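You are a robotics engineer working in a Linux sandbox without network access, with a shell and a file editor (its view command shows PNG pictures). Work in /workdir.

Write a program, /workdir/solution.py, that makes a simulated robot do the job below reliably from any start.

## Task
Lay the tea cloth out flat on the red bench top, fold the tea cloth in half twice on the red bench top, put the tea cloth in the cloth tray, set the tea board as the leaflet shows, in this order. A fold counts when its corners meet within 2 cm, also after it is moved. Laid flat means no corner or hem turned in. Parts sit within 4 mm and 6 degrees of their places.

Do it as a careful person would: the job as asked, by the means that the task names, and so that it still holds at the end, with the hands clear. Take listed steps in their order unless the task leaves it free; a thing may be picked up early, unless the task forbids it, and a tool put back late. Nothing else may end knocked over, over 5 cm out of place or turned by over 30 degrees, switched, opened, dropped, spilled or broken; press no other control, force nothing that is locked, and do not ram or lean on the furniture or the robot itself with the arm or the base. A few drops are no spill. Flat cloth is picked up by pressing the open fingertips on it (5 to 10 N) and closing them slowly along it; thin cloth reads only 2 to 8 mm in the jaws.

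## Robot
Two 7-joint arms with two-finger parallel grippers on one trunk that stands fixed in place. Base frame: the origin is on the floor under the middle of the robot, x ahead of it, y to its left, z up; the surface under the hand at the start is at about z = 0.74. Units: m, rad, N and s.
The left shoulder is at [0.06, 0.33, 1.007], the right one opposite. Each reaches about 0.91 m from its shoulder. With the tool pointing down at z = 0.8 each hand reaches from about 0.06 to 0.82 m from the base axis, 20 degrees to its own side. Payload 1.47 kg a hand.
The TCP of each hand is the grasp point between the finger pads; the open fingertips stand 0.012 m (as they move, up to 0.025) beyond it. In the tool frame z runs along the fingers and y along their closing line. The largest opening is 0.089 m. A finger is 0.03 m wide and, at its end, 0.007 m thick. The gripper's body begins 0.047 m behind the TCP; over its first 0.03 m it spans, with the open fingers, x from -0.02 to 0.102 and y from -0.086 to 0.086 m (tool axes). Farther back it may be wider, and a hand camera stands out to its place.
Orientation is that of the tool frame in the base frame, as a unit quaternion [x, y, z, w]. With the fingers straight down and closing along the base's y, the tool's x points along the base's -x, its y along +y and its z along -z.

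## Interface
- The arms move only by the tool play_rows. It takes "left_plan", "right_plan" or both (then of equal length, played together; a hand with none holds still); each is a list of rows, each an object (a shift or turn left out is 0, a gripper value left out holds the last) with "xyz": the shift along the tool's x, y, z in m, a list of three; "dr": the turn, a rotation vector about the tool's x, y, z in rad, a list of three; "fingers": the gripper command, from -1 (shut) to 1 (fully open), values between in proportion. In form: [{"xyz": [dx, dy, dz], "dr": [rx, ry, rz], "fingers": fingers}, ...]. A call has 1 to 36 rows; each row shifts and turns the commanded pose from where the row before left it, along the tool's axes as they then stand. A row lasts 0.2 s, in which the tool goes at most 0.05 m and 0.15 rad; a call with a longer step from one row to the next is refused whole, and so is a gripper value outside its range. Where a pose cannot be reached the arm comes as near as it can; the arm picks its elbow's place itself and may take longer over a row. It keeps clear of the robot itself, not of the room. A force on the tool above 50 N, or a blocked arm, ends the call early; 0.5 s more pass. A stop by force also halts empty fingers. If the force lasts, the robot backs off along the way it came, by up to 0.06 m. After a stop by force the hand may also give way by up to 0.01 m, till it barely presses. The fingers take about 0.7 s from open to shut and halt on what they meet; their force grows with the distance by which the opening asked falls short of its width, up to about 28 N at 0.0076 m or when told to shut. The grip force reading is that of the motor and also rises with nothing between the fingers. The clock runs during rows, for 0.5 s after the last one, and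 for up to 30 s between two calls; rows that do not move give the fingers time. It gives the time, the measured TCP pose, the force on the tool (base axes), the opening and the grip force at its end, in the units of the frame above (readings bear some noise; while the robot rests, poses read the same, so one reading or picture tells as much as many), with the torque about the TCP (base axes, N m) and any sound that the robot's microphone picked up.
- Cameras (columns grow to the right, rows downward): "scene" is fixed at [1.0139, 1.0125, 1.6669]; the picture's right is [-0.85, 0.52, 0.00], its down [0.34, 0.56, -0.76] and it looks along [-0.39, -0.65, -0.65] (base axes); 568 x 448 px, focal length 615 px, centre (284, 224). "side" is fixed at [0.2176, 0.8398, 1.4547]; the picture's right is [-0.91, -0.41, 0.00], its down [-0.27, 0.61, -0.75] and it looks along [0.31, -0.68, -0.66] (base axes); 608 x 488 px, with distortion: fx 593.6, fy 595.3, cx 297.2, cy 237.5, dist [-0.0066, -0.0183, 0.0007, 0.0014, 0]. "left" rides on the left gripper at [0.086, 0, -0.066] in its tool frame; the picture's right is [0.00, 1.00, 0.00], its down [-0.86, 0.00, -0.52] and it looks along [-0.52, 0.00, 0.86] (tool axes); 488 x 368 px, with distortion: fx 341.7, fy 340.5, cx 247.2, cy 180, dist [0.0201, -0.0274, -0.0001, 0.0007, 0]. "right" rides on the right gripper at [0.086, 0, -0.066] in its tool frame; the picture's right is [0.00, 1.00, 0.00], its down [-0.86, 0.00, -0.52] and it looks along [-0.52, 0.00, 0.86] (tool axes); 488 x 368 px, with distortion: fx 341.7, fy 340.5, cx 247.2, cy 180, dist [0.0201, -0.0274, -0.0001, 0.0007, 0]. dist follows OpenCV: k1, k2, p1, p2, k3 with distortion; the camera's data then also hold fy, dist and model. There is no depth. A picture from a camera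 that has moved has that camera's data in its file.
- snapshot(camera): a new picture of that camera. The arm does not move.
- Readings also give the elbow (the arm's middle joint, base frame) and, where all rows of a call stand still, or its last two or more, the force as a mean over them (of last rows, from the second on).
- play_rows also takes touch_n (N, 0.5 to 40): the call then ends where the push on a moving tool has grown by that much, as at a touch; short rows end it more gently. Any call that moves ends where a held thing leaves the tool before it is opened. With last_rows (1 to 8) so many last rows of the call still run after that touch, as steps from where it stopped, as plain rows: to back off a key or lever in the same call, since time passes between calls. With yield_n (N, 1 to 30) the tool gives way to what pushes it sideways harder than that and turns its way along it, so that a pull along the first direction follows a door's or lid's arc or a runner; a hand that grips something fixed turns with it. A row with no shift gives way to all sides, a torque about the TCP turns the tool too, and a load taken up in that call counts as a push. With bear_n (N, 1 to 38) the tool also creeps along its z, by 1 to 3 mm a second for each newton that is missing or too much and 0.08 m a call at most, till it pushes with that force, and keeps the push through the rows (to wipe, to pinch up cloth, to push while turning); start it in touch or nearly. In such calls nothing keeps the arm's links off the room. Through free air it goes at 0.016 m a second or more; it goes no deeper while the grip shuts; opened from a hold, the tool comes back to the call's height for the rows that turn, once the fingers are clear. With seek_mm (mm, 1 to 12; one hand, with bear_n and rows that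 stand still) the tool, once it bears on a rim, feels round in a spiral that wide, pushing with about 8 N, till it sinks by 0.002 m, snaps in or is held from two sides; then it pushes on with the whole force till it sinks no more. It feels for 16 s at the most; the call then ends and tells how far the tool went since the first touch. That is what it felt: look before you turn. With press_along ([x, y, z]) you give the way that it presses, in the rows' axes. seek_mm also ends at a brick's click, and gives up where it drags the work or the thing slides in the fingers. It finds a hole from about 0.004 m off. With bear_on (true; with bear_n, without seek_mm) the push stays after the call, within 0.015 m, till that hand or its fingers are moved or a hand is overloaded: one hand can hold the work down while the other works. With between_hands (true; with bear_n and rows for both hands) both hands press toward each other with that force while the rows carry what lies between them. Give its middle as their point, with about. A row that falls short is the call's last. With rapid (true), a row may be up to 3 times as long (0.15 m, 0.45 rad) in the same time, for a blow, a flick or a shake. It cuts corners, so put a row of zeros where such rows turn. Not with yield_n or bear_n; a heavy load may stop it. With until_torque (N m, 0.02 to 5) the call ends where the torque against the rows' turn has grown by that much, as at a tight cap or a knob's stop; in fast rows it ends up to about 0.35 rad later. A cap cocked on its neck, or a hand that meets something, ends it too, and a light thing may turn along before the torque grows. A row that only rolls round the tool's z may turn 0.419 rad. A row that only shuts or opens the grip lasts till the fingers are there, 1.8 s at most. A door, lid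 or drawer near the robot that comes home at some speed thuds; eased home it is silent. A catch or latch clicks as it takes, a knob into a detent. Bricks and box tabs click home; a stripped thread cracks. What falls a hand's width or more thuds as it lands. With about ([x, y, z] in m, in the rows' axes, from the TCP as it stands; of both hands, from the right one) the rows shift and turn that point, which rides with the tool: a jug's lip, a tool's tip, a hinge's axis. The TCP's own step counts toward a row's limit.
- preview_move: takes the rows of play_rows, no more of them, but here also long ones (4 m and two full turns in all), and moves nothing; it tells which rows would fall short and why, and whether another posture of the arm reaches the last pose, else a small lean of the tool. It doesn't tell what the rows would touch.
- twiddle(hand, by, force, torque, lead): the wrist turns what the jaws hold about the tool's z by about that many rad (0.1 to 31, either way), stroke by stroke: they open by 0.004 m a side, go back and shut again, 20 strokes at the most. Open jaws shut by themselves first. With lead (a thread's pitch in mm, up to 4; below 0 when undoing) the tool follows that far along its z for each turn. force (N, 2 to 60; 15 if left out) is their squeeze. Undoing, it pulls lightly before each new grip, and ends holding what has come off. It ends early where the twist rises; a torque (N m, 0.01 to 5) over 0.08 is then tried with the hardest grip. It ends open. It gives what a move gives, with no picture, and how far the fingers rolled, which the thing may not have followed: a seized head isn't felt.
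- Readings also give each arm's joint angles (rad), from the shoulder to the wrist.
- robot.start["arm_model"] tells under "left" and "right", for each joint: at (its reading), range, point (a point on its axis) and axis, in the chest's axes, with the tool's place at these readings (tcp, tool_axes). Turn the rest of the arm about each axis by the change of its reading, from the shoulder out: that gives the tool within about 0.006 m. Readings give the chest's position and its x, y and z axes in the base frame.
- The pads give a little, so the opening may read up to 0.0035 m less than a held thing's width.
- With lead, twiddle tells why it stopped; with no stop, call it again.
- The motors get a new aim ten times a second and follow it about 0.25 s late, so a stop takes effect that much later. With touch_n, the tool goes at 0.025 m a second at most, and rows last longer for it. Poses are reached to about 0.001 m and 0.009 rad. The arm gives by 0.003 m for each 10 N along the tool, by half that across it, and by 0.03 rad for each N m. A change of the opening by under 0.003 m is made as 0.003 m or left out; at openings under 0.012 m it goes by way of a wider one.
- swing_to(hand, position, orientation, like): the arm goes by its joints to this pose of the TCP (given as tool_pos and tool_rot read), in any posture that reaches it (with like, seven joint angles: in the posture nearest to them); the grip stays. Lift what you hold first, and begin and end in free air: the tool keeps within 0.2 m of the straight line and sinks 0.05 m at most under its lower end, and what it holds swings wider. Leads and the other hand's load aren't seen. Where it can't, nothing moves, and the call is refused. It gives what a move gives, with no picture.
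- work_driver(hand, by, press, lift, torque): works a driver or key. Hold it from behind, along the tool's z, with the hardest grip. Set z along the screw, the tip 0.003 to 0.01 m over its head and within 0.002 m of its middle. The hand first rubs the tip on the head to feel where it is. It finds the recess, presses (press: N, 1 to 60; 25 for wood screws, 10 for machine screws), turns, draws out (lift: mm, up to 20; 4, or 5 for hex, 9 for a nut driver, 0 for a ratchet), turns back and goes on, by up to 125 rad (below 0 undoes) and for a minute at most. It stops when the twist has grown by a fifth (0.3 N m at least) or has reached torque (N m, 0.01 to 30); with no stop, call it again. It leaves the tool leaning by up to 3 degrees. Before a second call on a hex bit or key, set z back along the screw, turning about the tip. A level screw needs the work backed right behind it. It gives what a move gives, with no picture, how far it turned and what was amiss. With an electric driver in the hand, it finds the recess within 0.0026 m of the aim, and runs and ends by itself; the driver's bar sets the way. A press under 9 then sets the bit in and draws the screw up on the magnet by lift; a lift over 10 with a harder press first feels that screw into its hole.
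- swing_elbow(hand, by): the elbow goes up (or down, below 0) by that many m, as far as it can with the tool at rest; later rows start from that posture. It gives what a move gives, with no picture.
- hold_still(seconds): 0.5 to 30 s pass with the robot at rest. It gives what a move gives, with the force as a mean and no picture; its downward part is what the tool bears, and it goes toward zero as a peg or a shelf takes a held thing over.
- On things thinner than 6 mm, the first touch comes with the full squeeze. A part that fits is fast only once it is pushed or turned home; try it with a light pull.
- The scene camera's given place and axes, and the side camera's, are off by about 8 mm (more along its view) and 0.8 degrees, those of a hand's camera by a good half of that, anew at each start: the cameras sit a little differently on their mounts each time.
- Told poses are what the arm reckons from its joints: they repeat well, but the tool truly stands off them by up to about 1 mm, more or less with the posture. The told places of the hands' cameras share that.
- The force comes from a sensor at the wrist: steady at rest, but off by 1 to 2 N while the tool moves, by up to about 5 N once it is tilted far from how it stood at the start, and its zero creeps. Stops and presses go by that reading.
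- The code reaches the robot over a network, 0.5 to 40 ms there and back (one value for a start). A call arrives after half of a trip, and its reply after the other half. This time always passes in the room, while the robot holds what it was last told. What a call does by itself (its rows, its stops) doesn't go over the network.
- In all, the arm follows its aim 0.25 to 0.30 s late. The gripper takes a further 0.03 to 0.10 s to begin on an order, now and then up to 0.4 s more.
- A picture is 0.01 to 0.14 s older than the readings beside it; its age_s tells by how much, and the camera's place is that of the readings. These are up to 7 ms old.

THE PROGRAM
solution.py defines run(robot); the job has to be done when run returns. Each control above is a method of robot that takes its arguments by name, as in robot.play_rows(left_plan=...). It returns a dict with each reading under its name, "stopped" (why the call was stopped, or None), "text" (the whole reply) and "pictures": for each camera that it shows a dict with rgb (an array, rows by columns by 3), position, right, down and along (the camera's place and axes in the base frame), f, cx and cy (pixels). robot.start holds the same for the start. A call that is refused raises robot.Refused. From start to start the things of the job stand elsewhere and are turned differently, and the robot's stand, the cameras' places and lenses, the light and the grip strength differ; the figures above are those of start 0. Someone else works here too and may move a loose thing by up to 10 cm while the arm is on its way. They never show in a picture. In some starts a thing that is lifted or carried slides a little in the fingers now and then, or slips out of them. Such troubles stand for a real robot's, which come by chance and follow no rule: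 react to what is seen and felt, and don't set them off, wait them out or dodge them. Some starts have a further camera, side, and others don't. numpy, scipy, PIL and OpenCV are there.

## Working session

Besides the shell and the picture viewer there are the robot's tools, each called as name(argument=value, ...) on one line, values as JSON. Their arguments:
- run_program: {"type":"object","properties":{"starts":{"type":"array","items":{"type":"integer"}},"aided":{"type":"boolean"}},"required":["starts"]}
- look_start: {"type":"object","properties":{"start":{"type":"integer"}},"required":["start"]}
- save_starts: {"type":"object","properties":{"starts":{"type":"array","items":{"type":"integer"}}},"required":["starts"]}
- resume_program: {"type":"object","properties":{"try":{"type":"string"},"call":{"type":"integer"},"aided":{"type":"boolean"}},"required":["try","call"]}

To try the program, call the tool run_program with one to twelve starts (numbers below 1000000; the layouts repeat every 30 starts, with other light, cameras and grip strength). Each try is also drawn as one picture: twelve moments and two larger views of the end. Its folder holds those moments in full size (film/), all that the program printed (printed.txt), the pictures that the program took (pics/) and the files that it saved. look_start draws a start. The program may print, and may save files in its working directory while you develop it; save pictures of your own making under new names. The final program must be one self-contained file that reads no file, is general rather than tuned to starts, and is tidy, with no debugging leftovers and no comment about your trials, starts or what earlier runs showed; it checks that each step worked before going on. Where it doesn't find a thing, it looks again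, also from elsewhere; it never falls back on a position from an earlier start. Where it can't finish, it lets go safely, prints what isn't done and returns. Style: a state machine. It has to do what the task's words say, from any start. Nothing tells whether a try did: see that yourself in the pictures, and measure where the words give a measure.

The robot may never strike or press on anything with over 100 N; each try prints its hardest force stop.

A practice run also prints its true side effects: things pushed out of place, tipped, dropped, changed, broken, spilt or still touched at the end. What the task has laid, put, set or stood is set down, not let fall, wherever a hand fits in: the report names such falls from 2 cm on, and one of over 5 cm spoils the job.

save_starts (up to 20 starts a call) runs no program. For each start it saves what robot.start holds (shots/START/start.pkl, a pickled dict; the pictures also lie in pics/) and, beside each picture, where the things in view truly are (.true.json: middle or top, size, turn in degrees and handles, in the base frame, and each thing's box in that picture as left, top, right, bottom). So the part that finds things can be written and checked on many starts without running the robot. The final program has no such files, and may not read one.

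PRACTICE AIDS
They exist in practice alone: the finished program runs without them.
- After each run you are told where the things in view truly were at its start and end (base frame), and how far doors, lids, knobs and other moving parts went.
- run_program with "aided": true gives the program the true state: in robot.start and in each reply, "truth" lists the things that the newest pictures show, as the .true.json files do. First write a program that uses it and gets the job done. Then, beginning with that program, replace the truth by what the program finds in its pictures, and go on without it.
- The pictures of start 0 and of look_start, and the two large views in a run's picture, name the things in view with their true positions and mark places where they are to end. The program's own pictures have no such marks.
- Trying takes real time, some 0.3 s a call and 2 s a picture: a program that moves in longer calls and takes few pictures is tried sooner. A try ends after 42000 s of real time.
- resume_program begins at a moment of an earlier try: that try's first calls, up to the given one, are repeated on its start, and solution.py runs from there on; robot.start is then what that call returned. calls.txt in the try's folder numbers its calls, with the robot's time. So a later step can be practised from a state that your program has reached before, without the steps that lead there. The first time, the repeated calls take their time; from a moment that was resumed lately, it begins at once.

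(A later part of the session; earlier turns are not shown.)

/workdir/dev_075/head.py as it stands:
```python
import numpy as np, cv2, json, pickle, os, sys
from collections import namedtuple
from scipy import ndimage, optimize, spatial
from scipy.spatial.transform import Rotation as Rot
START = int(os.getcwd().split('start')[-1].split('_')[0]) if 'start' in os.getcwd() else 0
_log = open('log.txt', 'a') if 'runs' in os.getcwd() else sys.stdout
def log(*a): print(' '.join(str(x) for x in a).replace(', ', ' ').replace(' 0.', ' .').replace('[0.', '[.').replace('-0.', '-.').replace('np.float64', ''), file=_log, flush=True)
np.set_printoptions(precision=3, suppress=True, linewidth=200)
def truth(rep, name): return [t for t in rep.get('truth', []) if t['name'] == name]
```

```bash
cd /workdir && cat dev/head.py dev/m_geo.py dev/m_arm.py dev/m_view.py
```

```text
import numpy as np, cv2, json, pickle, os, sys
from collections import Counter, namedtuple
from contextlib import contextmanager, suppress
from itertools import chain, permutations
from scipy import ndimage, optimize, spatial
from scipy.spatial.transform import Rotation as Rot
START = int(os.getcwd().split('start')[-1].split('_')[0]) if 'start' in os.getcwd() else 0
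_log = open('log.txt', 'a') if 'runs' in os.getcwd() else sys.stdout
def log(*a): print(' '.join(str(x) for x in a).replace(', ', ' ').replace(' 0.', ' .').replace('[0.', '[.').replace('-0.', '-.').replace('np.float64', ''), file=_log, flush=True)
np.set_printoptions(precision=3, suppress=True, linewidth=200)
def truth(rep, name): return [t for t in rep.get('truth', []) if t['name'] == name]
PI = np.pi
HANDS = ("left", "right")
OTHER = {"left": "right", "right": "left"}
SIDE = {"left": 1.0, "right": -1.0}
SHOULDER = {"left": np.array([0.06, 0.33, 1.007]), "right": np.array([0.06, -0.33, 1.007])}
BENCH_Z = 0.74
OPEN = 0.089
UPPER_ARM, FOREARM = 0.298, 0.351
CAMERA_AT = np.array([0.086, 0.0, -0.066])
CAMERA_AXES = np.array([[0, 1, 0], [-0.855, 0, -0.518], [-0.518, 0, 0.855]]).T
CAMERA_TILT = 0.545
HAND_BALLS = np.array([  # x, y, z in the tool frame and radius
    [0, 0, 0.005, 0.022], [0, 0.03, -0.055, 0.04], [0, -0.03, -0.055, 0.04], [0, 0, -0.11, 0.058],
    [-0.03, 0, -0.11, 0.035], [0.088, 0, -0.072, 0.03], [0, 0, -0.18, 0.05], [0, 0, -0.25, 0.06]])


class Trouble(Exception):
    """A step did not come out as it should."""


def wrap(angle):
    return (angle + PI) % (2 * PI) - PI


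def norm(v):
    return np.linalg.norm(v, axis=-1)


def unit(v):
    return np.asarray(v, float) / max(norm(v), 1e-12)


def heading(angle):
    return np.array([np.cos(angle), np.sin(angle)])


def angle_of(v):
    return float(np.arctan2(v[1], v[0]))


def across(v):
    return np.array([-v[1], v[0]])


def turned(v, angle):
    return np.asarray(v, float) @ np.array([heading(angle), across(heading(angle))])


def above(xy, height):
    return np.array([xy[0], xy[1], BENCH_Z + height])


def tip_length(width):
    """How far the fingertips stand beyond the TCP at an opening."""
    return np.sqrt(0.055 ** 2 - (width / 2 - 0.009) ** 2) - 0.030


def finger_command(width):
    return float(np.clip(2 * width / OPEN - 1, -1, 1))


# A pose is [x, y, z, yaw, lean x, lean y]. The hand's camera looks along the yaw, the
# jaws close across it, and the lean is the way in which the fingers tip from straight down.

def rotation(pose):
    lean = Rot.from_rotvec([pose[5], -pose[4], 0]).as_matrix()
    return lean @ Rot.from_euler("z", pose[3]).as_matrix() @ np.diag([-1.0, 1.0, -1.0])


def easy_yaw(hand, point):
    """The yaw at which the last joint stands in the middle of its range."""
    return angle_of(point[:2] - SHOULDER[hand][:2]) + PI


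def twist(hand, point, yaw):
    return wrap(yaw - easy_yaw(hand, point))


def flange_of(hand, pose):
    """Where the last joint is, seen from the shoulder."""
    return pose[:3] - 0.2467 * rotation(pose)[:, 2] - SHOULDER[hand]


def wrist_distance(hand, pose):
    z, flange = rotation(pose)[:, 2], flange_of(hand, pose)
    return norm(flange - 0.076 * unit(flange - z * (flange @ z)))


def reach(hand, xy):
    return norm(np.asarray(xy)[..., :2] - SHOULDER[hand][:2])


def pose_at(hand, point, yaw, lean=(0, 0), beyond=0.0):
    """The pose with the spot `beyond` the TCP at a point, leaning outward if the reach needs it."""
    point = np.asarray(point, float)
    outward = unit(point[:2] - SHOULDER[hand][:2])
    for extra in np.arange(0, 0.9, 0.01):
        pose = np.r_[point, yaw, np.add(lean, extra * outward)]
        pose[:3] -= beyond * rotation(pose)[:, 2]
        if wrist_distance(hand, pose) < 0.636:
            break
    return pose


def view_pose(target, distance, yaw, tilt=CAMERA_TILT, hand=None):
    """The pose that aims a hand's camera at a target. The full tilt looks straight down; with
    the hand named, it looks as much aslant as keeps the wrist in reach and away from the shoulder."""
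    outward = unit(target[:2] - SHOULDER[hand][:2]) if hand else 0
    for extra in sorted(np.arange(-0.6, 0.9, 0.02), key=abs):
        pose = np.r_[0, 0, 0, yaw, extra * outward - tilt * heading(yaw)]
        pose[:3] = target - rotation(pose) @ (CAMERA_AT + distance * CAMERA_AXES[:, 2])
        if not hand or wrist_distance(hand, pose) < 0.63 and norm(flange_of(hand, pose)[:2]) > 0.28:
            break
    return pose


def hand_shape(width):
    """Balls that cover the hand at an opening: x, y, z in the tool frame and radius."""
    finger = [(x, y, z, radius) for x in (-0.01, 0, 0.01)
              for y, z, radius in ((0.0035, tip_length(width) - 0.004, 0.005), (0.005, 0.003, 0.006), (0.009, -0.018, 0.009))]
    finger += [(0, 0.018, -0.042, 0.017), (0, 0.02, -0.065, 0.022)]
    return np.array([(x, side * (width / 2 + y), z, radius) for x, y, z, radius in finger for side in (-1, 1)]
                    + [(0, 0, -0.085, 0.038), (0.05, 0, -0.073, 0.025), (0.085, 0, -0.073, 0.026), (0, 0, -0.13, 0.06), (0, 0, -0.2, 0.06)])


def placed(poses, shape):
    return np.array([pose[:3] + shape[:, :3] @ rotation(pose).T for pose in poses])


def arm_balls(hand, pose, elbow=None):
    """The centres and radii of balls that cover an arm. An elbow that isn't given points upward."""
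    R, shoulder = rotation(pose), SHOULDER[hand]
    centres = pose[:3] + HAND_BALLS[:, :3] @ R.T
    inward = unit(shoulder - centres[-1])
    wrist = centres[-1] + 0.076 * unit(inward - R[:, 2] * (inward @ R[:, 2]))
    if elbow is None:
        way, length = unit(wrist - shoulder), norm(wrist - shoulder)
        along = np.clip((UPPER_ARM ** 2 - FOREARM ** 2 + length ** 2) / (2 * length), -UPPER_ARM, UPPER_ARM)
        elbow = shoulder + along * way + np.sqrt(UPPER_ARM ** 2 - along ** 2) * unit([0, 0, 1] - way * way[2])
    links = np.vstack([np.linspace(wrist, elbow, 7), np.linspace(elbow, shoulder, 5)[1:]])
    return np.vstack([centres, links]), np.r_[HAND_BALLS[:, 3], np.full(len(links), 0.062)]


def arm_gap(poses):
    """The room between the two arms."""
    (a, ra), (b, rb) = (arm_balls(hand, poses[hand]) for hand in HANDS)
    return (norm(a[:, None] - b[None]) - ra[:, None] - rb[None]).min()
HOME = {"left": np.array([0.44, 0.45, 1.1, PI, 0, 0]), "right": np.array([0.44, -0.27, 1.1, PI, 0, 0])}


class Arms:
    """Moves both arms through lists of poses and keeps the last readings."""

    def __init__(self, robot):
        self.robot = robot
        self.last = robot.start
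        self.mounts = {hand: np.zeros(6) for hand in HANDS}
        self.rest = {"left": pose_at("left", [0.42, 0.58, 1.08], PI), "right": pose_at("right", [0.42, -0.35, 1.08], PI)}

    def pose(self, hand):
        R = Rot.from_quat(self.last[hand + "_tool_rot"]).as_matrix()
        lean = unit(R[:2, 2]) * np.arctan2(norm(R[:2, 2]), -R[2, 2])
        level = Rot.from_rotvec([lean[1], -lean[0], 0]).as_matrix().T @ R
        return np.r_[self.last[hand + "_tool_pos"], angle_of(-level[:, 0]), lean]

    def width(self, hand):
        return self.last[hand + "_width"]

    def tip(self, hand):
        pose = self.pose(hand)
        return pose[:3] + tip_length(self.width(hand)) * rotation(pose)[:, 2]

    def call(self, control, **arguments):
        try:
            self.last = control(**arguments)
        except self.robot.Refused as refusal:
            raise Trouble("a call was refused: %s" % refusal) from None
        return self.last["stopped"]

    def play(self, plans, **options):
        return self.call(self.robot.play_rows, **{hand + "_plan": rows for hand, rows in plans.items()}, **options)

    def rows(self, ways, step, turn):
        tracks = {}
        for hand, way in ways.items():
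            track = np.vstack([self.pose(hand), way])
            track[:, 3] = [easy_yaw(hand, p) + twist(hand, p, p[3]) for p in track]
            tracks[hand] = track
        legs = np.diff(np.array(list(tracks.values())), axis=1)
        counts = np.ceil(np.maximum(norm(legs[..., :3]) / step, norm(legs[..., 3:]) / turn).max(0) + 1e-6).astype(int)
        plans = {}
        for hand, track in tracks.items():
            poses = np.vstack([track[:1]] + [np.linspace(track[i], track[i + 1], n + 1)[1:] for i, n in enumerate(counts)])
            turns = [rotation(p) for p in poses]
            plans[hand] = [{"xyz": (turns[i].T @ (poses[i + 1, :3] - poses[i, :3])).tolist(),
                            "dr": Rot.from_matrix(turns[i].T @ turns[i + 1]).as_rotvec().tolist()}
                           for i in range(len(poses) - 1)]
        return plans

    def move(self, ways, step=0.045, turn=0.13, width=None, **options):
        """Takes each hand through its poses. Returns why it stopped if options allow a stop."""
        ways = {hand: np.array([pose_at(hand, p[:3], p[3], p[4:]) for p in np.atleast_2d(way)]) for hand, way in ways.items()}
        if step <= 0.005:
            self.wait(0.5)
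        plans = self.rows(ways, step, turn)
        if width is not None:
            for rows in plans.values():
                rows[0]["fingers"] = finger_command(width)
        for first in range(0, len(next(iter(plans.values()))), 36):
            stopped = self.play({hand: rows[first:first + 36] for hand, rows in plans.items()}, **options)
            if stopped and options:
                return stopped
            if stopped:
                raise Trouble("a move was stopped: " + str(stopped))
        for hand, way in ways.items():
            if norm(self.pose(hand)[:3] - way[-1, :3]) > 0.015:
                log("SHORT", hand, way[-1], self.pose(hand), self.last[hand + "_joint angles"])
                raise Trouble("the %s hand fell short" % hand)
        return None

    def shift(self, hands, by, **options):
        return self.move({hand: self.pose(hand) + np.r_[by, 0, 0, 0] for hand in hands}, **options)

    def nudge(self, steps, **options):
        """Shifts each hand by its steps from where it was last told to be, as while it presses on something."""
        return self.play({hand: [{"xyz": (rotation(self.pose(hand)).T @ step).tolist()} for step in own]
                          for hand, own in steps.items()}, **options)

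    def grip(self, hands, width):
        self.play({hand: [{"fingers": finger_command(width)}] for hand in hands})

    def wait(self, seconds):
        self.call(self.robot.hold_still, seconds=seconds)

    def swing(self, hand, pose):
        """Goes to a pose by the joints, into the posture with the elbow up and the wrist untwisted."""
        bearing = easy_yaw(hand, pose) - PI
        like = [-SIDE[hand] * bearing, -0.3, 0, 2.0, 0, 1.4, 0]
        self.call(self.robot.swing_to, hand=hand, position=pose[:3].tolist(), like=like,
                  orientation=Rot.from_matrix(rotation(pose)).as_quat().tolist())

    def askew(self, hand, most=0.5):
        """Whether an elbow has wandered aside."""
        return abs(self.last[hand + "_joint angles"][2]) > most or self.last[hand + "_elbow"][2] < SHOULDER[hand][2] + 0.1 / most

    def park(self, hands):
        """Takes hands that are in free air to their places of rest, and brings back their elbows."""
        if any(norm(self.pose(hand)[:3] - self.rest[hand][:3]) > 0.01 for hand in hands):
            self.move({hand: self.rest[hand] for hand in hands})
        for hand in hands:
            if self.askew(hand, 0.9) and arm_gap({hand: HOME[hand], OTHER[hand]: self.pose(OTHER[hand])}) > 0.1:
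                dbg(log, "straighten via home", hand, np.array(self.last[hand + "_joint angles"][:3]))
                self.move({hand: HOME[hand]})
                self.swing(hand, HOME[hand])
                self.move({hand: self.rest[hand]})
            elif self.askew(hand):
                dbg(log, "straighten", hand, np.array(self.last[hand + "_joint angles"][:3]))
                self.swing(hand, self.rest[hand])

    def untangle(self):
        """Frees arms that have run into each other or to the end of a joint."""
        for hand in 2 * HANDS:
            with suppress(Trouble):
                self.shift([hand], [0, 0, 0.05], step=0.02, rapid=False)
            with suppress(Trouble):
                self.shift([hand], 0.1 * unit(HOME[hand][:3] - self.pose(hand)[:3]), step=0.02, rapid=False)
        for hand in 2 * HANDS:
            with suppress(Trouble):
                self.swing(hand, HOME[hand])

    def view(self, hand, settle=0.5):
        self.wait(settle)
        self.shot = self.robot.snapshot(camera=hand)
        view = View(self.shot["pictures"][hand], self.width(hand), self.mounts[hand])
        view.hide(*arm_balls(OTHER[hand], self.pose(OTHER[hand]), np.array(self.last[OTHER[hand] + "_elbow"])))
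        return view
class View:
    """One picture of a hand's camera, with its geometry."""

    def __init__(self, picture, width, mount=np.zeros(6)):
        self.rgb = picture["rgb"]
        self.told = np.array(picture["position"], float), np.array([picture["right"], picture["down"], picture["along"]], float).T
        self.seat(mount)
        self.K = np.array([[picture["f"], 0, picture["cx"]], [0, picture.get("fy", picture["f"]), picture["cy"]], [0, 0, 1.0]])
        self.dist = np.array(picture.get("dist", np.zeros(5)), float)
        self.clear = np.full(self.rgb.shape[:2], 255, np.uint8)
        end = tip_length(width) + 0.003
        for side in (-1, 1):
            box = [[x, side * (width / 2 + y), z] for x in (-0.018, 0.018)
                   for y, z in ((-0.003, end), (0.011, end), (-0.003, -0.05), (0.034, -0.05))]
            outline = self.pixels((np.array(box) - CAMERA_AT) @ CAMERA_AXES)
            cv2.fillConvexPoly(self.clear, cv2.convexHull(outline.astype(np.int32)), 0)

    def tints(self):
        """Green over red, blue over green, and brightness, as logarithms less those of the bench."""
        level = np.log(cv2.GaussianBlur(self.rgb.astype(np.float32), (0, 0), 0.8) + 6)
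        layers = level[..., 1] - level[..., 0], level[..., 2] - level[..., 1], level.mean(-1)
        seen = self.clear > 0
        bench = seen & (layers[0] < np.percentile(layers[0][seen], 10) + 0.15)
        return np.dstack([layer - np.median(layer[bench]) for layer in layers])

    def seat(self, mount):
        """Corrects the told place of the camera by a shift and a turn in its own axes."""
        eye, axes = self.told
        self.eye, self.axes = eye + axes @ mount[:3], axes @ Rot.from_rotvec(mount[3:]).as_matrix()
        return self

    def hide(self, centres, radii):
        """Marks what lies behind these balls as not shown."""
        seen = (centres - self.eye) @ self.axes
        for spot, pixel, radius in zip(seen, self.pixels(seen), radii):
            if spot[2] > 0.03 and norm(spot[:2]) < 1.1 * spot[2] + radius:
                size = self.K[0, 0] * radius * norm(spot) / spot[2] ** 2
                cv2.circle(self.clear, tuple(int(v) for v in pixel), int(size), 0, -1)

    def pixels(self, seen):
        depth = np.maximum(seen[..., 2], 1e-3)
        x, y = seen[..., 0] / depth, seen[..., 1] / depth
        r = np.minimum(x * x + y * y, 1.2)
        k1, k2, p1, p2, k3 = self.dist
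        gain = 1 + r * (k1 + r * (k2 + r * k3))
        u = x * gain + 2 * p1 * x * y + p2 * (r + 2 * x * x)
        v = y * gain + p1 * (r + 2 * y * y) + 2 * p2 * x * y
        return np.stack([self.K[0, 0] * u + self.K[0, 2], self.K[1, 1] * v + self.K[1, 2]], -1)

    def project(self, points):
        return self.pixels((np.asarray(points, float) - self.eye) @ self.axes)

    def ground(self, pixels, z):
        """Where the rays through the pixels meet the level z."""
        pixels = np.asarray(pixels, float)
        flat = cv2.undistortPoints(pixels.reshape(-1, 1, 2), self.K, self.dist).reshape(-1, 2)
        rays = np.c_[flat, np.ones(len(flat))] @ self.axes.T
        return (self.eye + rays * ((z - self.eye[2]) / rays[:, 2])[:, None]).reshape(pixels.shape[:-1] + (3,))

    def plan(self, grid, z, image=None):
        """The picture drawn onto a level grid, and which cells it shows."""
        pixels = self.project(np.dstack([grid.points(), np.full(grid.shape, z)])).astype(np.float32)
        return (cv2.remap(self.rgb if image is None else image, pixels, None, cv2.INTER_LINEAR),
                cv2.remap(self.clear, pixels, None, cv2.INTER_NEAREST) > 0)


class Grid:
    """Square cells over a part of the bench; rows run along x and columns along y."""

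    def __init__(self, low, high, cell):
        self.low, self.cell = np.asarray(low, float), cell
        self.shape = tuple(np.ceil((np.asarray(high) - self.low) / cell).astype(int))

    def points(self):
        return self.low + self.cell * np.moveaxis(np.indices(self.shape), 0, -1)

    def polygon(self, corners):
        index = np.rint(16 * (np.asarray(corners)[:, ::-1] - self.low[::-1]) / self.cell).astype(np.int32)
        return cv2.fillPoly(np.zeros(self.shape, np.uint8), [index], 1, shift=4) > 0

    def sample(self, image, points, outside=0.0):
        index = (np.asarray(points, float)[..., :2] - self.low) / self.cell
        values = ndimage.map_coordinates(image, index.reshape(-1, 2).T, output=np.float32, order=1, cval=outside)
        return values.reshape(index.shape[:-1])


def largest(mask):
    labels, count = ndimage.label(mask)
    return labels == 1 + np.argmax(np.bincount(labels.ravel())[1:]) if count else mask


def falls(profiles, offsets):
    """The offset at which each profile falls most steeply."""
    slope = -np.gradient(profiles, axis=1)
    weights = np.maximum(slope - 0.6 * slope.max(1, keepdims=True), 0) + 1e-9
    return (weights * offsets).sum(1) / weights.sum(1)


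def lookup(image, pixels):
    index = np.moveaxis(np.rint(pixels).astype(int), -1, 0)
    return image[index[1].clip(0, image.shape[0] - 1), index[0].clip(0, image.shape[1] - 1)]
```

```bash
cd /workdir && cat dev/m_bench.py
```

```text
# A kind of part: the radius and height of its rim, its full height, the width at which it is gripped
# and the fingertips' height there, and its looks (size, green, blue, hollowness) with their leeway.
Kind = namedtuple("Kind", "name count radius rim height width grip looks leeway")
POT = Kind("pot", 1, 0.029, 0.062, 0.062, 0.058, 0.035, (1.02, 0.69, 0.0, 0.65), (0.03, 0.05, 0.05, 0.25))
STRAINER = Kind("strainer", 1, 0.029, 0.045, 0.045, 0.058, 0.037, (1.015, 0.49, 0.11, 0.13), (0.03, 0.04, 0.05, 0.15))
LID = Kind("lid", 1, 0.0255, 0.009, 0.03, 0.017, 0.019, (1.02, 0.65, 0.02, -0.09), (0.03, 0.04, 0.05, 0.08))
CADDY = Kind("caddy", 1, 0.022, 0.064, 0.064, 0.044, 0.036, (0.98, 0.0, -0.3, -0.1), (0.03, 0.12, 0.1, 0.1))
CUP = Kind("cup", 4, 0.022, 0.038, 0.038, 0.044, 0.018, (1.035, 0.7, 0.0, 0.45), (0.03, 0.05, 0.05, 0.18))
KINDS = (POT, STRAINER, LID, CADDY, CUP)

BOARD_SIZE, BOARD_TOP = np.array([0.252, 0.148]), 0.022
TRAY_SIZE, TRAY_TOP = np.array([0.21, 0.21]), 0.035
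LEAFLET_SIZE, LEAFLET_TOP = np.array([0.42, 0.193]), 0.27
RECESSES = np.array([  # x and y on the board, and radius
    [-0.048, 0.038, 0.0247], [0.048, 0.038, 0.0228],
    [-0.096, -0.038, 0.0137], [-0.032, -0.038, 0.0137], [0.032, -0.038, 0.0137], [0.096, -0.038, 0.0137]])
MAP = Grid([0.1, -0.9], [1.0, 1.1], 0.005)
FAN = np.array([heading(angle) for angle in np.arange(0, 2 * PI, PI / 16)])


class Part:
    """A part, its place, the level on which it stands, and how doubtful its sighting was."""

    def __init__(self, kind, at, base=0.0, doubt=0.0):
        self.kind, self.at, self.base, self.doubt = kind, at, base, doubt


class Box(namedtuple("Box", "centre yaw size")):
    """A rectangular thing on the bench."""

    def place(self, local):
        return self.centre + turned(local, self.yaw)

    def distance(self, points):
        """How far points are outside it; below 0 within."""
        beyond = abs(turned(points - self.centre, -self.yaw)) - self.size / 2
        return norm(np.maximum(beyond, 0)) + np.minimum(beyond.max(-1), 0)


def find_box(layer, size, least):
    """The rectangle that best covers a marked patch of the map, or None."""
    half = int(norm(size) / 2 / MAP.cell) + 5
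    cells = MAP.cell * np.moveaxis(np.mgrid[-half:half + 1, -half:half + 1], 0, -1)
    best, found = least, None
    for yaw in np.radians(np.arange(-135, 45 if size[0] != size[1] else -45, 2)):
        distance = Box(np.zeros(2), yaw, size).distance(cells)
        inside = np.clip(0.5 - distance / MAP.cell, 0, 1)
        around = (1 - inside) * (distance < 0.02)
        score = cv2.filter2D(layer.astype(np.float32), -1, inside / inside.sum() - 0.5 * around / around.sum())
        if score.max() > best:
            best, found = score.max(), Box(MAP.low + MAP.cell * np.array(np.unravel_index(score.argmax(), score.shape)), yaw, size)
    return found


def colour_maps(views):
    """For each cell of the map, how many views show it, show bare bench, the board's and the tray's wood."""
    maps = np.zeros((4,) + MAP.shape)
    for view in views:
        green, blue, _ = np.moveaxis(view.tints(), -1, 0)
        yellow = green - blue
        bare = (abs(yellow) < 0.2) & (green > -0.2) & (green < 0.28)
        board = (yellow > 0.48) & (blue < -0.14) & (green > 0.24) & (green < 0.45)
        tray = (yellow > 0.22) & (yellow < 0.48) & (green > 0.08) & (green < 0.3)
        for layer, mask, height in zip(maps, (np.ones_like(bare), bare, board, tray), (0, 0, BOARD_TOP, 0.012)):
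            image, shown = view.plan(MAP, BENCH_Z + height, mask.astype(np.float32))
            layer += image * shown
    return maps[0], maps[1], maps[2] / np.maximum(maps[0], 1), maps[3] / np.maximum(maps[0], 1)


def fit_circle(grid, image, shown, centre, radius, reaches):
    """Fits a circle to the places where an image falls off outward. Also returns the share that fits."""
    for far in reaches:
        offsets = np.linspace(-far, far, 25) * grid.cell
        ways = FAN[grid.sample(shown.astype(np.float32), centre + (radius + 3 * grid.cell) * FAN) > 0.99]
        if len(ways) < 12:
            return centre, radius, 0.0
        profiles = grid.sample(image, centre + (radius + offsets[:, None]) * ways[:, None])
        points = centre + (radius + falls(profiles, offsets))[:, None] * ways
        fit = optimize.least_squares(lambda x: (norm(points - x[:2]) - x[2]) / grid.cell, np.r_[centre, radius],
                                     loss="cauchy", f_scale=0.4, x_scale=grid.cell)
        centre, radius = fit.x[:2], fit.x[2]
    return centre, radius, (abs(fit.fun) < 0.7).sum() / len(FAN)


def find_parts(view, base=0.0):
    """The parts that stand upright at a level in a picture, known by their rims."""
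    level = BENCH_Z + base + 0.04
    depth = view.eye[2] - level
    corners = view.ground(np.array([[0, 0], [0, 1], [1, 0], [1, 1]]) * view.rgb.shape[1::-1], level)[:, :2]
    grid = Grid(np.maximum(corners.min(0), view.eye[:2] - 1.3 * depth), np.minimum(corners.max(0), view.eye[:2] + 1.3 * depth),
                max(depth / view.K[0, 0], 0.0008))
    image, shown = view.plan(grid, level, view.tints())
    green, blue, light = np.moveaxis(image, -1, 0)
    pale = light + (green - blue) / 3 - blue
    edge = pale if base == 0 else abs(green + blue) + 0.6 * pale if base < 0.06 else 2 * (green - blue) + 0.3 * light
    glare = (view.plan(grid, level)[0][..., 0] > 245).astype(np.float32)
    slope = np.array(np.gradient(cv2.GaussianBlur(edge, (0, 0), 1.0))) * ndimage.binary_erosion(shown, iterations=3)
    slope = (slope / (np.hypot(*slope) + 0.03)).astype(np.float32)
    radii = np.array([kind.radius * depth / (depth + 0.04 - kind.rim) for kind in KINDS])
    guesses = np.outer(radii, 1.02 + np.array([-0.006, 0, 0.006]) / depth).ravel()
    scores = []
    for radius in guesses / grid.cell:
        steps = np.mgrid[-int(radius) - 4:int(radius) + 5, -int(radius) - 4:int(radius) + 5]
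        ring = np.exp(-(np.hypot(*steps) - radius) ** 2 / 2)
        scores.append(-sum(cv2.filter2D(slope[k], -1, ring * steps[k] / radius / ring.sum()) for k in (0, 1)))
    best = np.max(scores, axis=0)
    parts = []
    for cell in np.argwhere((best == ndimage.maximum_filter(best, int(2 * radii.min() / grid.cell))) & (best > 0.33)):
        guess = guesses[np.argmax([score[tuple(cell)] for score in scores])]
        centre, radius, share = fit_circle(grid, edge, shown, grid.low + grid.cell * cell, guess, (3.5, 2.5))

        def band(layer, inner, outer):
            return np.median(grid.sample(layer, centre + radius * np.linspace(inner, outer, 4)[:, None, None] * FAN))

        looks = band(green, 0.6, 0.9), band(blue, 0.6, 0.9), band(pale, 0.88, 0.95) - band(pale, 0.6, 0.75)
        if band(glare, 0, 0.9) > 0.5 and base < 0.06 and abs(radius / radii[KINDS.index(CADDY)] - 1) < 0.05:
            looks = CADDY.looks[1:]
        odds = [norm((np.r_[radius / size, looks] - kind.looks) / kind.leeway) for kind, size in zip(KINDS, radii)]
        if share > 0.6 and min(odds) < 4.5:
            kind = KINDS[np.argmin(odds)]
            at = view.ground(view.project(np.r_[centre, level]), BENCH_Z + base + kind.rim)[:2]
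            parts.append(Part(kind, at, base, min(odds) + 8 * (1 - share) + 2 * norm(at - view.eye[:2]) / depth))
    return parts


def board_edges():
    """Points along the edges of the board, and the way outward at each."""
    normals = np.repeat([[1, 0], [-1, 0], [0, 1], [0, -1]], 20, axis=0)
    along = np.tile(np.linspace(-0.9, 0.9, 20), 4)[:, None] * abs(normals[:, ::-1])
    return (normals + along) * BOARD_SIZE / 2, normals


def fit_board(views, board, mount, calibrate):
    """Fits the board to its edges in pictures from above; to calibrate, also the camera's seat on its mount."""
    points, normals = board_edges()
    level = BENCH_Z + BOARD_TOP
    spread = np.r_[0.004, 0.004, 0.008, 0.008, 0.008, 0.008] * calibrate
    state = np.r_[np.zeros(6), board.centre, board.yaw, 0]
    for far in (0.018, 0.006, 0.004):
        offsets, found = np.linspace(-far, far, 41), []
        for view in views:
            view.seat(mount + state[:6] * spread)
            lines = state[6:8] + turned(points[:, None] + offsets[:, None] * normals[:, None], state[8])
            pixels = view.project(np.dstack([lines, np.full(lines.shape[:2], level)])).astype(np.float32)
            image = cv2.GaussianBlur(view.rgb[..., 1].astype(np.float32), (0, 0), 0.7)
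            shown = cv2.remap(view.clear, pixels, None, cv2.INTER_NEAREST).all(1)
            edges = points + falls(cv2.remap(image, pixels, None, cv2.INTER_CUBIC), offsets)[:, None] * normals
            found.append((view, view.project(np.c_[state[6:8] + turned(edges, state[8]), np.full(len(edges), level)]), shown))

        def misfit(x):
            return np.concatenate([
                (((turned(view.seat(mount + x[:6] * spread).ground(pixels, level)[:, :2] - x[6:8], -x[8]) - points) * normals).sum(1)
                 - x[9])[shown] for view, pixels, shown in found])

        state = optimize.least_squares(lambda x: np.r_[misfit(x) / 0.0004, x[:6], x[9] / 0.0005], state, loss="cauchy",
                                       x_scale=np.r_[np.ones(6), 0.003, 0.003, 0.01, 0.001]).x
    if (abs(misfit(state)) < 0.0008).sum() < 40 * len(views):
        raise Trouble("the board's edges are not where they were expected")
    return Box(state[6:8], state[8], BOARD_SIZE), mount + state[:6] * spread


def recess_darkness(view, board):
    """How much darker the picture is within the recesses than around them."""
    rings = board.place(RECESSES[:, None, None, :2] + (RECESSES[:, 2, None] + [-0.003, 0.004])[..., None, None] * FAN)
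    light = lookup(view.tints()[..., 2], view.project(np.concatenate([rings, np.full(rings.shape[:-1] + (1,), BENCH_Z + BOARD_TOP)], -1)))
    return np.median(light[:, 1] - light[:, 0], axis=1)


class Bench:
    """What is known of the bench top and the things on it."""

    def __init__(self, arms):
        self.arms = arms
        self.board = self.tray = self.leaflet = self.zone = self.heap = None
        self.loose, self.seated = [], {}
        self.surveys = 0

    def survey(self):
        """Looks over the whole bench with both hands' cameras, each time from somewhat other places."""
        arms, views = self.arms, []
        aside = np.array([(0, 0), (0.04, 0.06), (-0.02, 0.11)][self.surveys % 3])
        self.surveys += 1
        for x, left, right in ((0.38, 0.32, -0.3), (0.68, 0.32, -0.3), (0.68, 0.64, 0.02), (0.38, 0.64, 0.02)):
            arms.move({hand: view_pose(above(aside + [x, y], 0), 0.5, PI, hand=hand) for hand, y in zip(HANDS, (left, right))}, width=OPEN)
            views += [arms.view(hand) for hand in HANDS]
        if self.outline(views)[1][0] < -0.58:
            for x in (0.38, 0.66):
                arms.move({"right": view_pose(above([x, -0.56], 0), 0.5, PI, hand="right")})
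                views.append(arms.view("right"))
        self.read(views)
        arms.rest["right"] = pose_at("right", [0.4, max(self.ends[0] - 0.04, -0.55), 1.08], PI)
        arms.park(HANDS)

    def outline(self, views):
        """The bench's near edge, and its ends."""
        bare = largest(ndimage.binary_opening(colour_maps(views)[1] > 0.6, iterations=2))
        rows, columns = np.flatnonzero(bare.sum(1) > 60), np.flatnonzero(bare.sum(0) > 25)
        if not len(rows) or not len(columns):
            raise Trouble("the bench is not in view")
        return MAP.low[0] + MAP.cell * rows[0], MAP.low[1] + MAP.cell * columns[[0, -1]]

    def read(self, views):
        cells = MAP.points()
        seen, bare, board, tray = colour_maps(views)
        self.near, self.ends = self.outline(views)
        self.top = (cells[..., 0] >= self.near) & (cells[..., 1] >= self.ends[0]) & (cells[..., 1] <= self.ends[1])
        taken = self.top & (bare < 0.6)
        found = find_box(board * self.top, BOARD_SIZE, 0.25), find_box(tray * self.top, TRAY_SIZE, 0.25) or self.tray
        if None in found:
            raise Trouble("the board or the tray is not in view")
        self.take_board(found[0])
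        self.tray = found[1]
        taken &= (self.board.distance(cells) > 0.012) & (self.tray.distance(cells) > 0.012)
        self.leaflet = find_box(taken * np.where(seen > 0, 1.0, 0.5), LEAFLET_SIZE, 0.35) or Box(np.array([2.0, 0]), 0, LEAFLET_SIZE)
        taken &= self.leaflet.distance(cells) > 0.012
        self.loose = []
        for part in sorted((part for view in views for part in find_parts(view)), key=lambda part: part.doubt):
            if (part.doubt < 7 and self.near - 0.02 < part.at[0] < 0.87
                    and self.leaflet.distance(part.at) > 0 and self.board.distance(part.at) > 0
                    and all(norm(part.at - other.at) > 0.035 for other in self.loose)
                    and sum(other.kind is part.kind for other in self.loose) < part.kind.count):
                self.loose.append(part)
                taken &= norm(cells - part.at) > part.kind.radius + 0.008
        self.clutter = ndimage.binary_opening(taken & (seen > 0), iterations=2)
        self.heap = largest(self.clutter & (cells[..., 0] < 0.86))

    def heap_middle(self):
        """The middle of the largest thing that is none of those known, or None."""
        return MAP.points()[self.heap].mean(0) if self.heap.sum() * MAP.cell ** 2 > 0.004 else None

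    def open_cells(self, grid, parts=True):
        """The cells of the bench top on which nothing known stands."""
        cells = grid.points()
        free = self.inset(cells) > 0.004
        for box in (self.board, self.tray, self.leaflet):
            free &= box.distance(cells) > 0.008
        for part in self.loose if parts else ():
            free &= norm(cells - part.at) > part.kind.radius + 0.012
        return free

    def choose_zone(self):
        """Picks the work place for the cloth, and the place of its first fold."""
        cells, free = MAP.points(), self.open_cells(MAP, False)
        costs = 8 * np.maximum(0.2 - MAP.cell * ndimage.distance_transform_cdt(free, "chessboard"), 0)
        costs += 3 * np.maximum(0.24 - self.leaflet.distance(cells), 0) + norm((cells - [0.48, 0]) * [0.6, 1])
        costs += 3 * np.maximum(cells[..., 1] - 0.08, 0)
        for hand in HANDS:
            costs += 4 * np.maximum(reach(hand, cells + [0.15, SIDE[hand] * 0.06]) - 0.71, 0)
        for part in self.loose:
            costs += 0.03 * (abs(cells - part.at).max(-1) < 0.25)
        self.zone = cells[np.unravel_index(np.argmin(costs), costs.shape)]
        ahead = ~free & (abs(cells[..., 1] - self.zone[1]) < 0.16) & (cells[..., 0] > self.zone[0])
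        self.far = cells[ahead][:, 0].min(initial=1.0)
        self.fold = np.array([max(self.near + 0.16, min(self.far - 0.2, 0.47)), self.zone[1]])

    def out_of_way(self, points):
        """How far points are from where the cloth and the hands need room."""
        heap = self.zone if self.heap_middle() is None else self.heap_middle()
        boxes = (Box(self.zone, 0, np.array([0.49, 0.49])), Box(self.fold - [0.035, 0.25], 0, np.array([0.24, 0.2])),
                 Box((heap + self.zone) / 2, angle_of(heap - self.zone), np.array([norm(heap - self.zone), 0.28])))
        return np.min([box.distance(points) for box in boxes], axis=0)

    def find_tray(self):
        self.arms.move({"left": view_pose(above(self.tray.centre - [0.03, 0], 0), 0.45, PI, hand="left")}, width=OPEN)
        tray = find_box(colour_maps([self.arms.view("left")])[3] * self.top, TRAY_SIZE, 0.25)
        if tray is None:
            raise Trouble("the tray is not where it was")
        self.tray = tray

    def surroundings(self, points, skip=()):
        """The level distance from points to each thing on the bench, and the things' heights."""
        parts = [part for part in self.loose + list(self.seated.values()) if part not in skip]
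        discs = [[*part.at, part.kind.radius, part.base + part.kind.rim + 0.008 * (part.kind is LID)] for part in parts]
        discs += [[*part.at, LID.width / 2, part.base + LID.height] for part in parts if part.kind is LID]
        discs += [[*cell, 0.014, 0.06 if cell[0] < 0.85 else 0.15] for cell in MAP.points()[::4, ::4][self.clutter[::4, ::4]]]
        discs = np.array(discs + [[2, 0, 0, 0]])
        points = np.asarray(points)[..., :2]
        boxes = [(self.board, BOARD_TOP), (self.tray, TRAY_TOP)] + [
            (self.leaflet._replace(size=LEAFLET_SIZE * [1, 1 - low]), LEAFLET_TOP * (low + 0.25)) for low in (0, 0.25, 0.5, 0.75)]
        distances = np.concatenate([norm(points[..., None, :] - discs[:, :2]) - discs[:, 2],
                                    np.stack([box.distance(points) for box, _ in boxes], -1)], -1)
        return distances, np.r_[discs[:, 3], [height for _, height in boxes]]

    def gaps(self, poses, width, skip=()):
        """The room that a hand has at each pose."""
        shape = hand_shape(width)
        centres = placed(poses, shape)
        distances, heights = self.surroundings(centres, skip)
        return (np.hypot(np.maximum(distances, 0), np.maximum(centres[..., 2:] - BENCH_Z - heights, 0)).min(-1) - shape[:, 3]).min(-1)

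    def inset(self, points):
        """How far points are within the edges of the bench top."""
        return np.minimum(points[..., 0] - self.near, np.minimum(points[..., 1] - self.ends[0], self.ends[1] - points[..., 1]))

    def take_board(self, box):
        """Keeps a newly seen place of the board, the same way round as before."""
        flip = self.board is not None and np.cos(box.yaw - self.board.yaw) < 0
        self.board = box._replace(yaw=wrap(box.yaw + PI * flip))
        for seat, part in self.seated.items():
            part.at = self.place_of(seat)

    def place_of(self, seat):
        return self.board.place(RECESSES[seat.recess, :2])

    def board_pose(self, height, turn=0.0, tilt=0.28):
        """A pose with the left camera over the board, so that it sees none of its sides."""
        yaw = easy_yaw("left", self.board.centre) + turn
        pose = np.r_[0, 0, 0, yaw, -tilt * heading(yaw)]
        pose[:3] = above(self.board.centre - 0.05 * heading(yaw), BOARD_TOP + height) - rotation(pose) @ CAMERA_AT
        return pose

    def calibrate(self):
        """Finds how the left camera sits on its mount, and which way round the board lies."""
        arms, views = self.arms, []
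        for height, turn, tilt in ((0.4, 0, 0.3), (0.4, 1.5, 0.4), (0.22, 1.5, 0.2), (0.22, 0, 0.2), (0.22, -1.5, 0.2), (0.4, -1.5, 0.4)):
            arms.move({"left": self.board_pose(height, turn, tilt)}, width=OPEN)
            views.append(arms.view("left"))
        arms.park(["left"])
        board, arms.mounts["left"] = fit_board(views, self.board, np.zeros(6), True)
        self.board = max((board, board._replace(yaw=wrap(board.yaw + PI))), key=lambda box: recess_darkness(views[0], box).sum())
```

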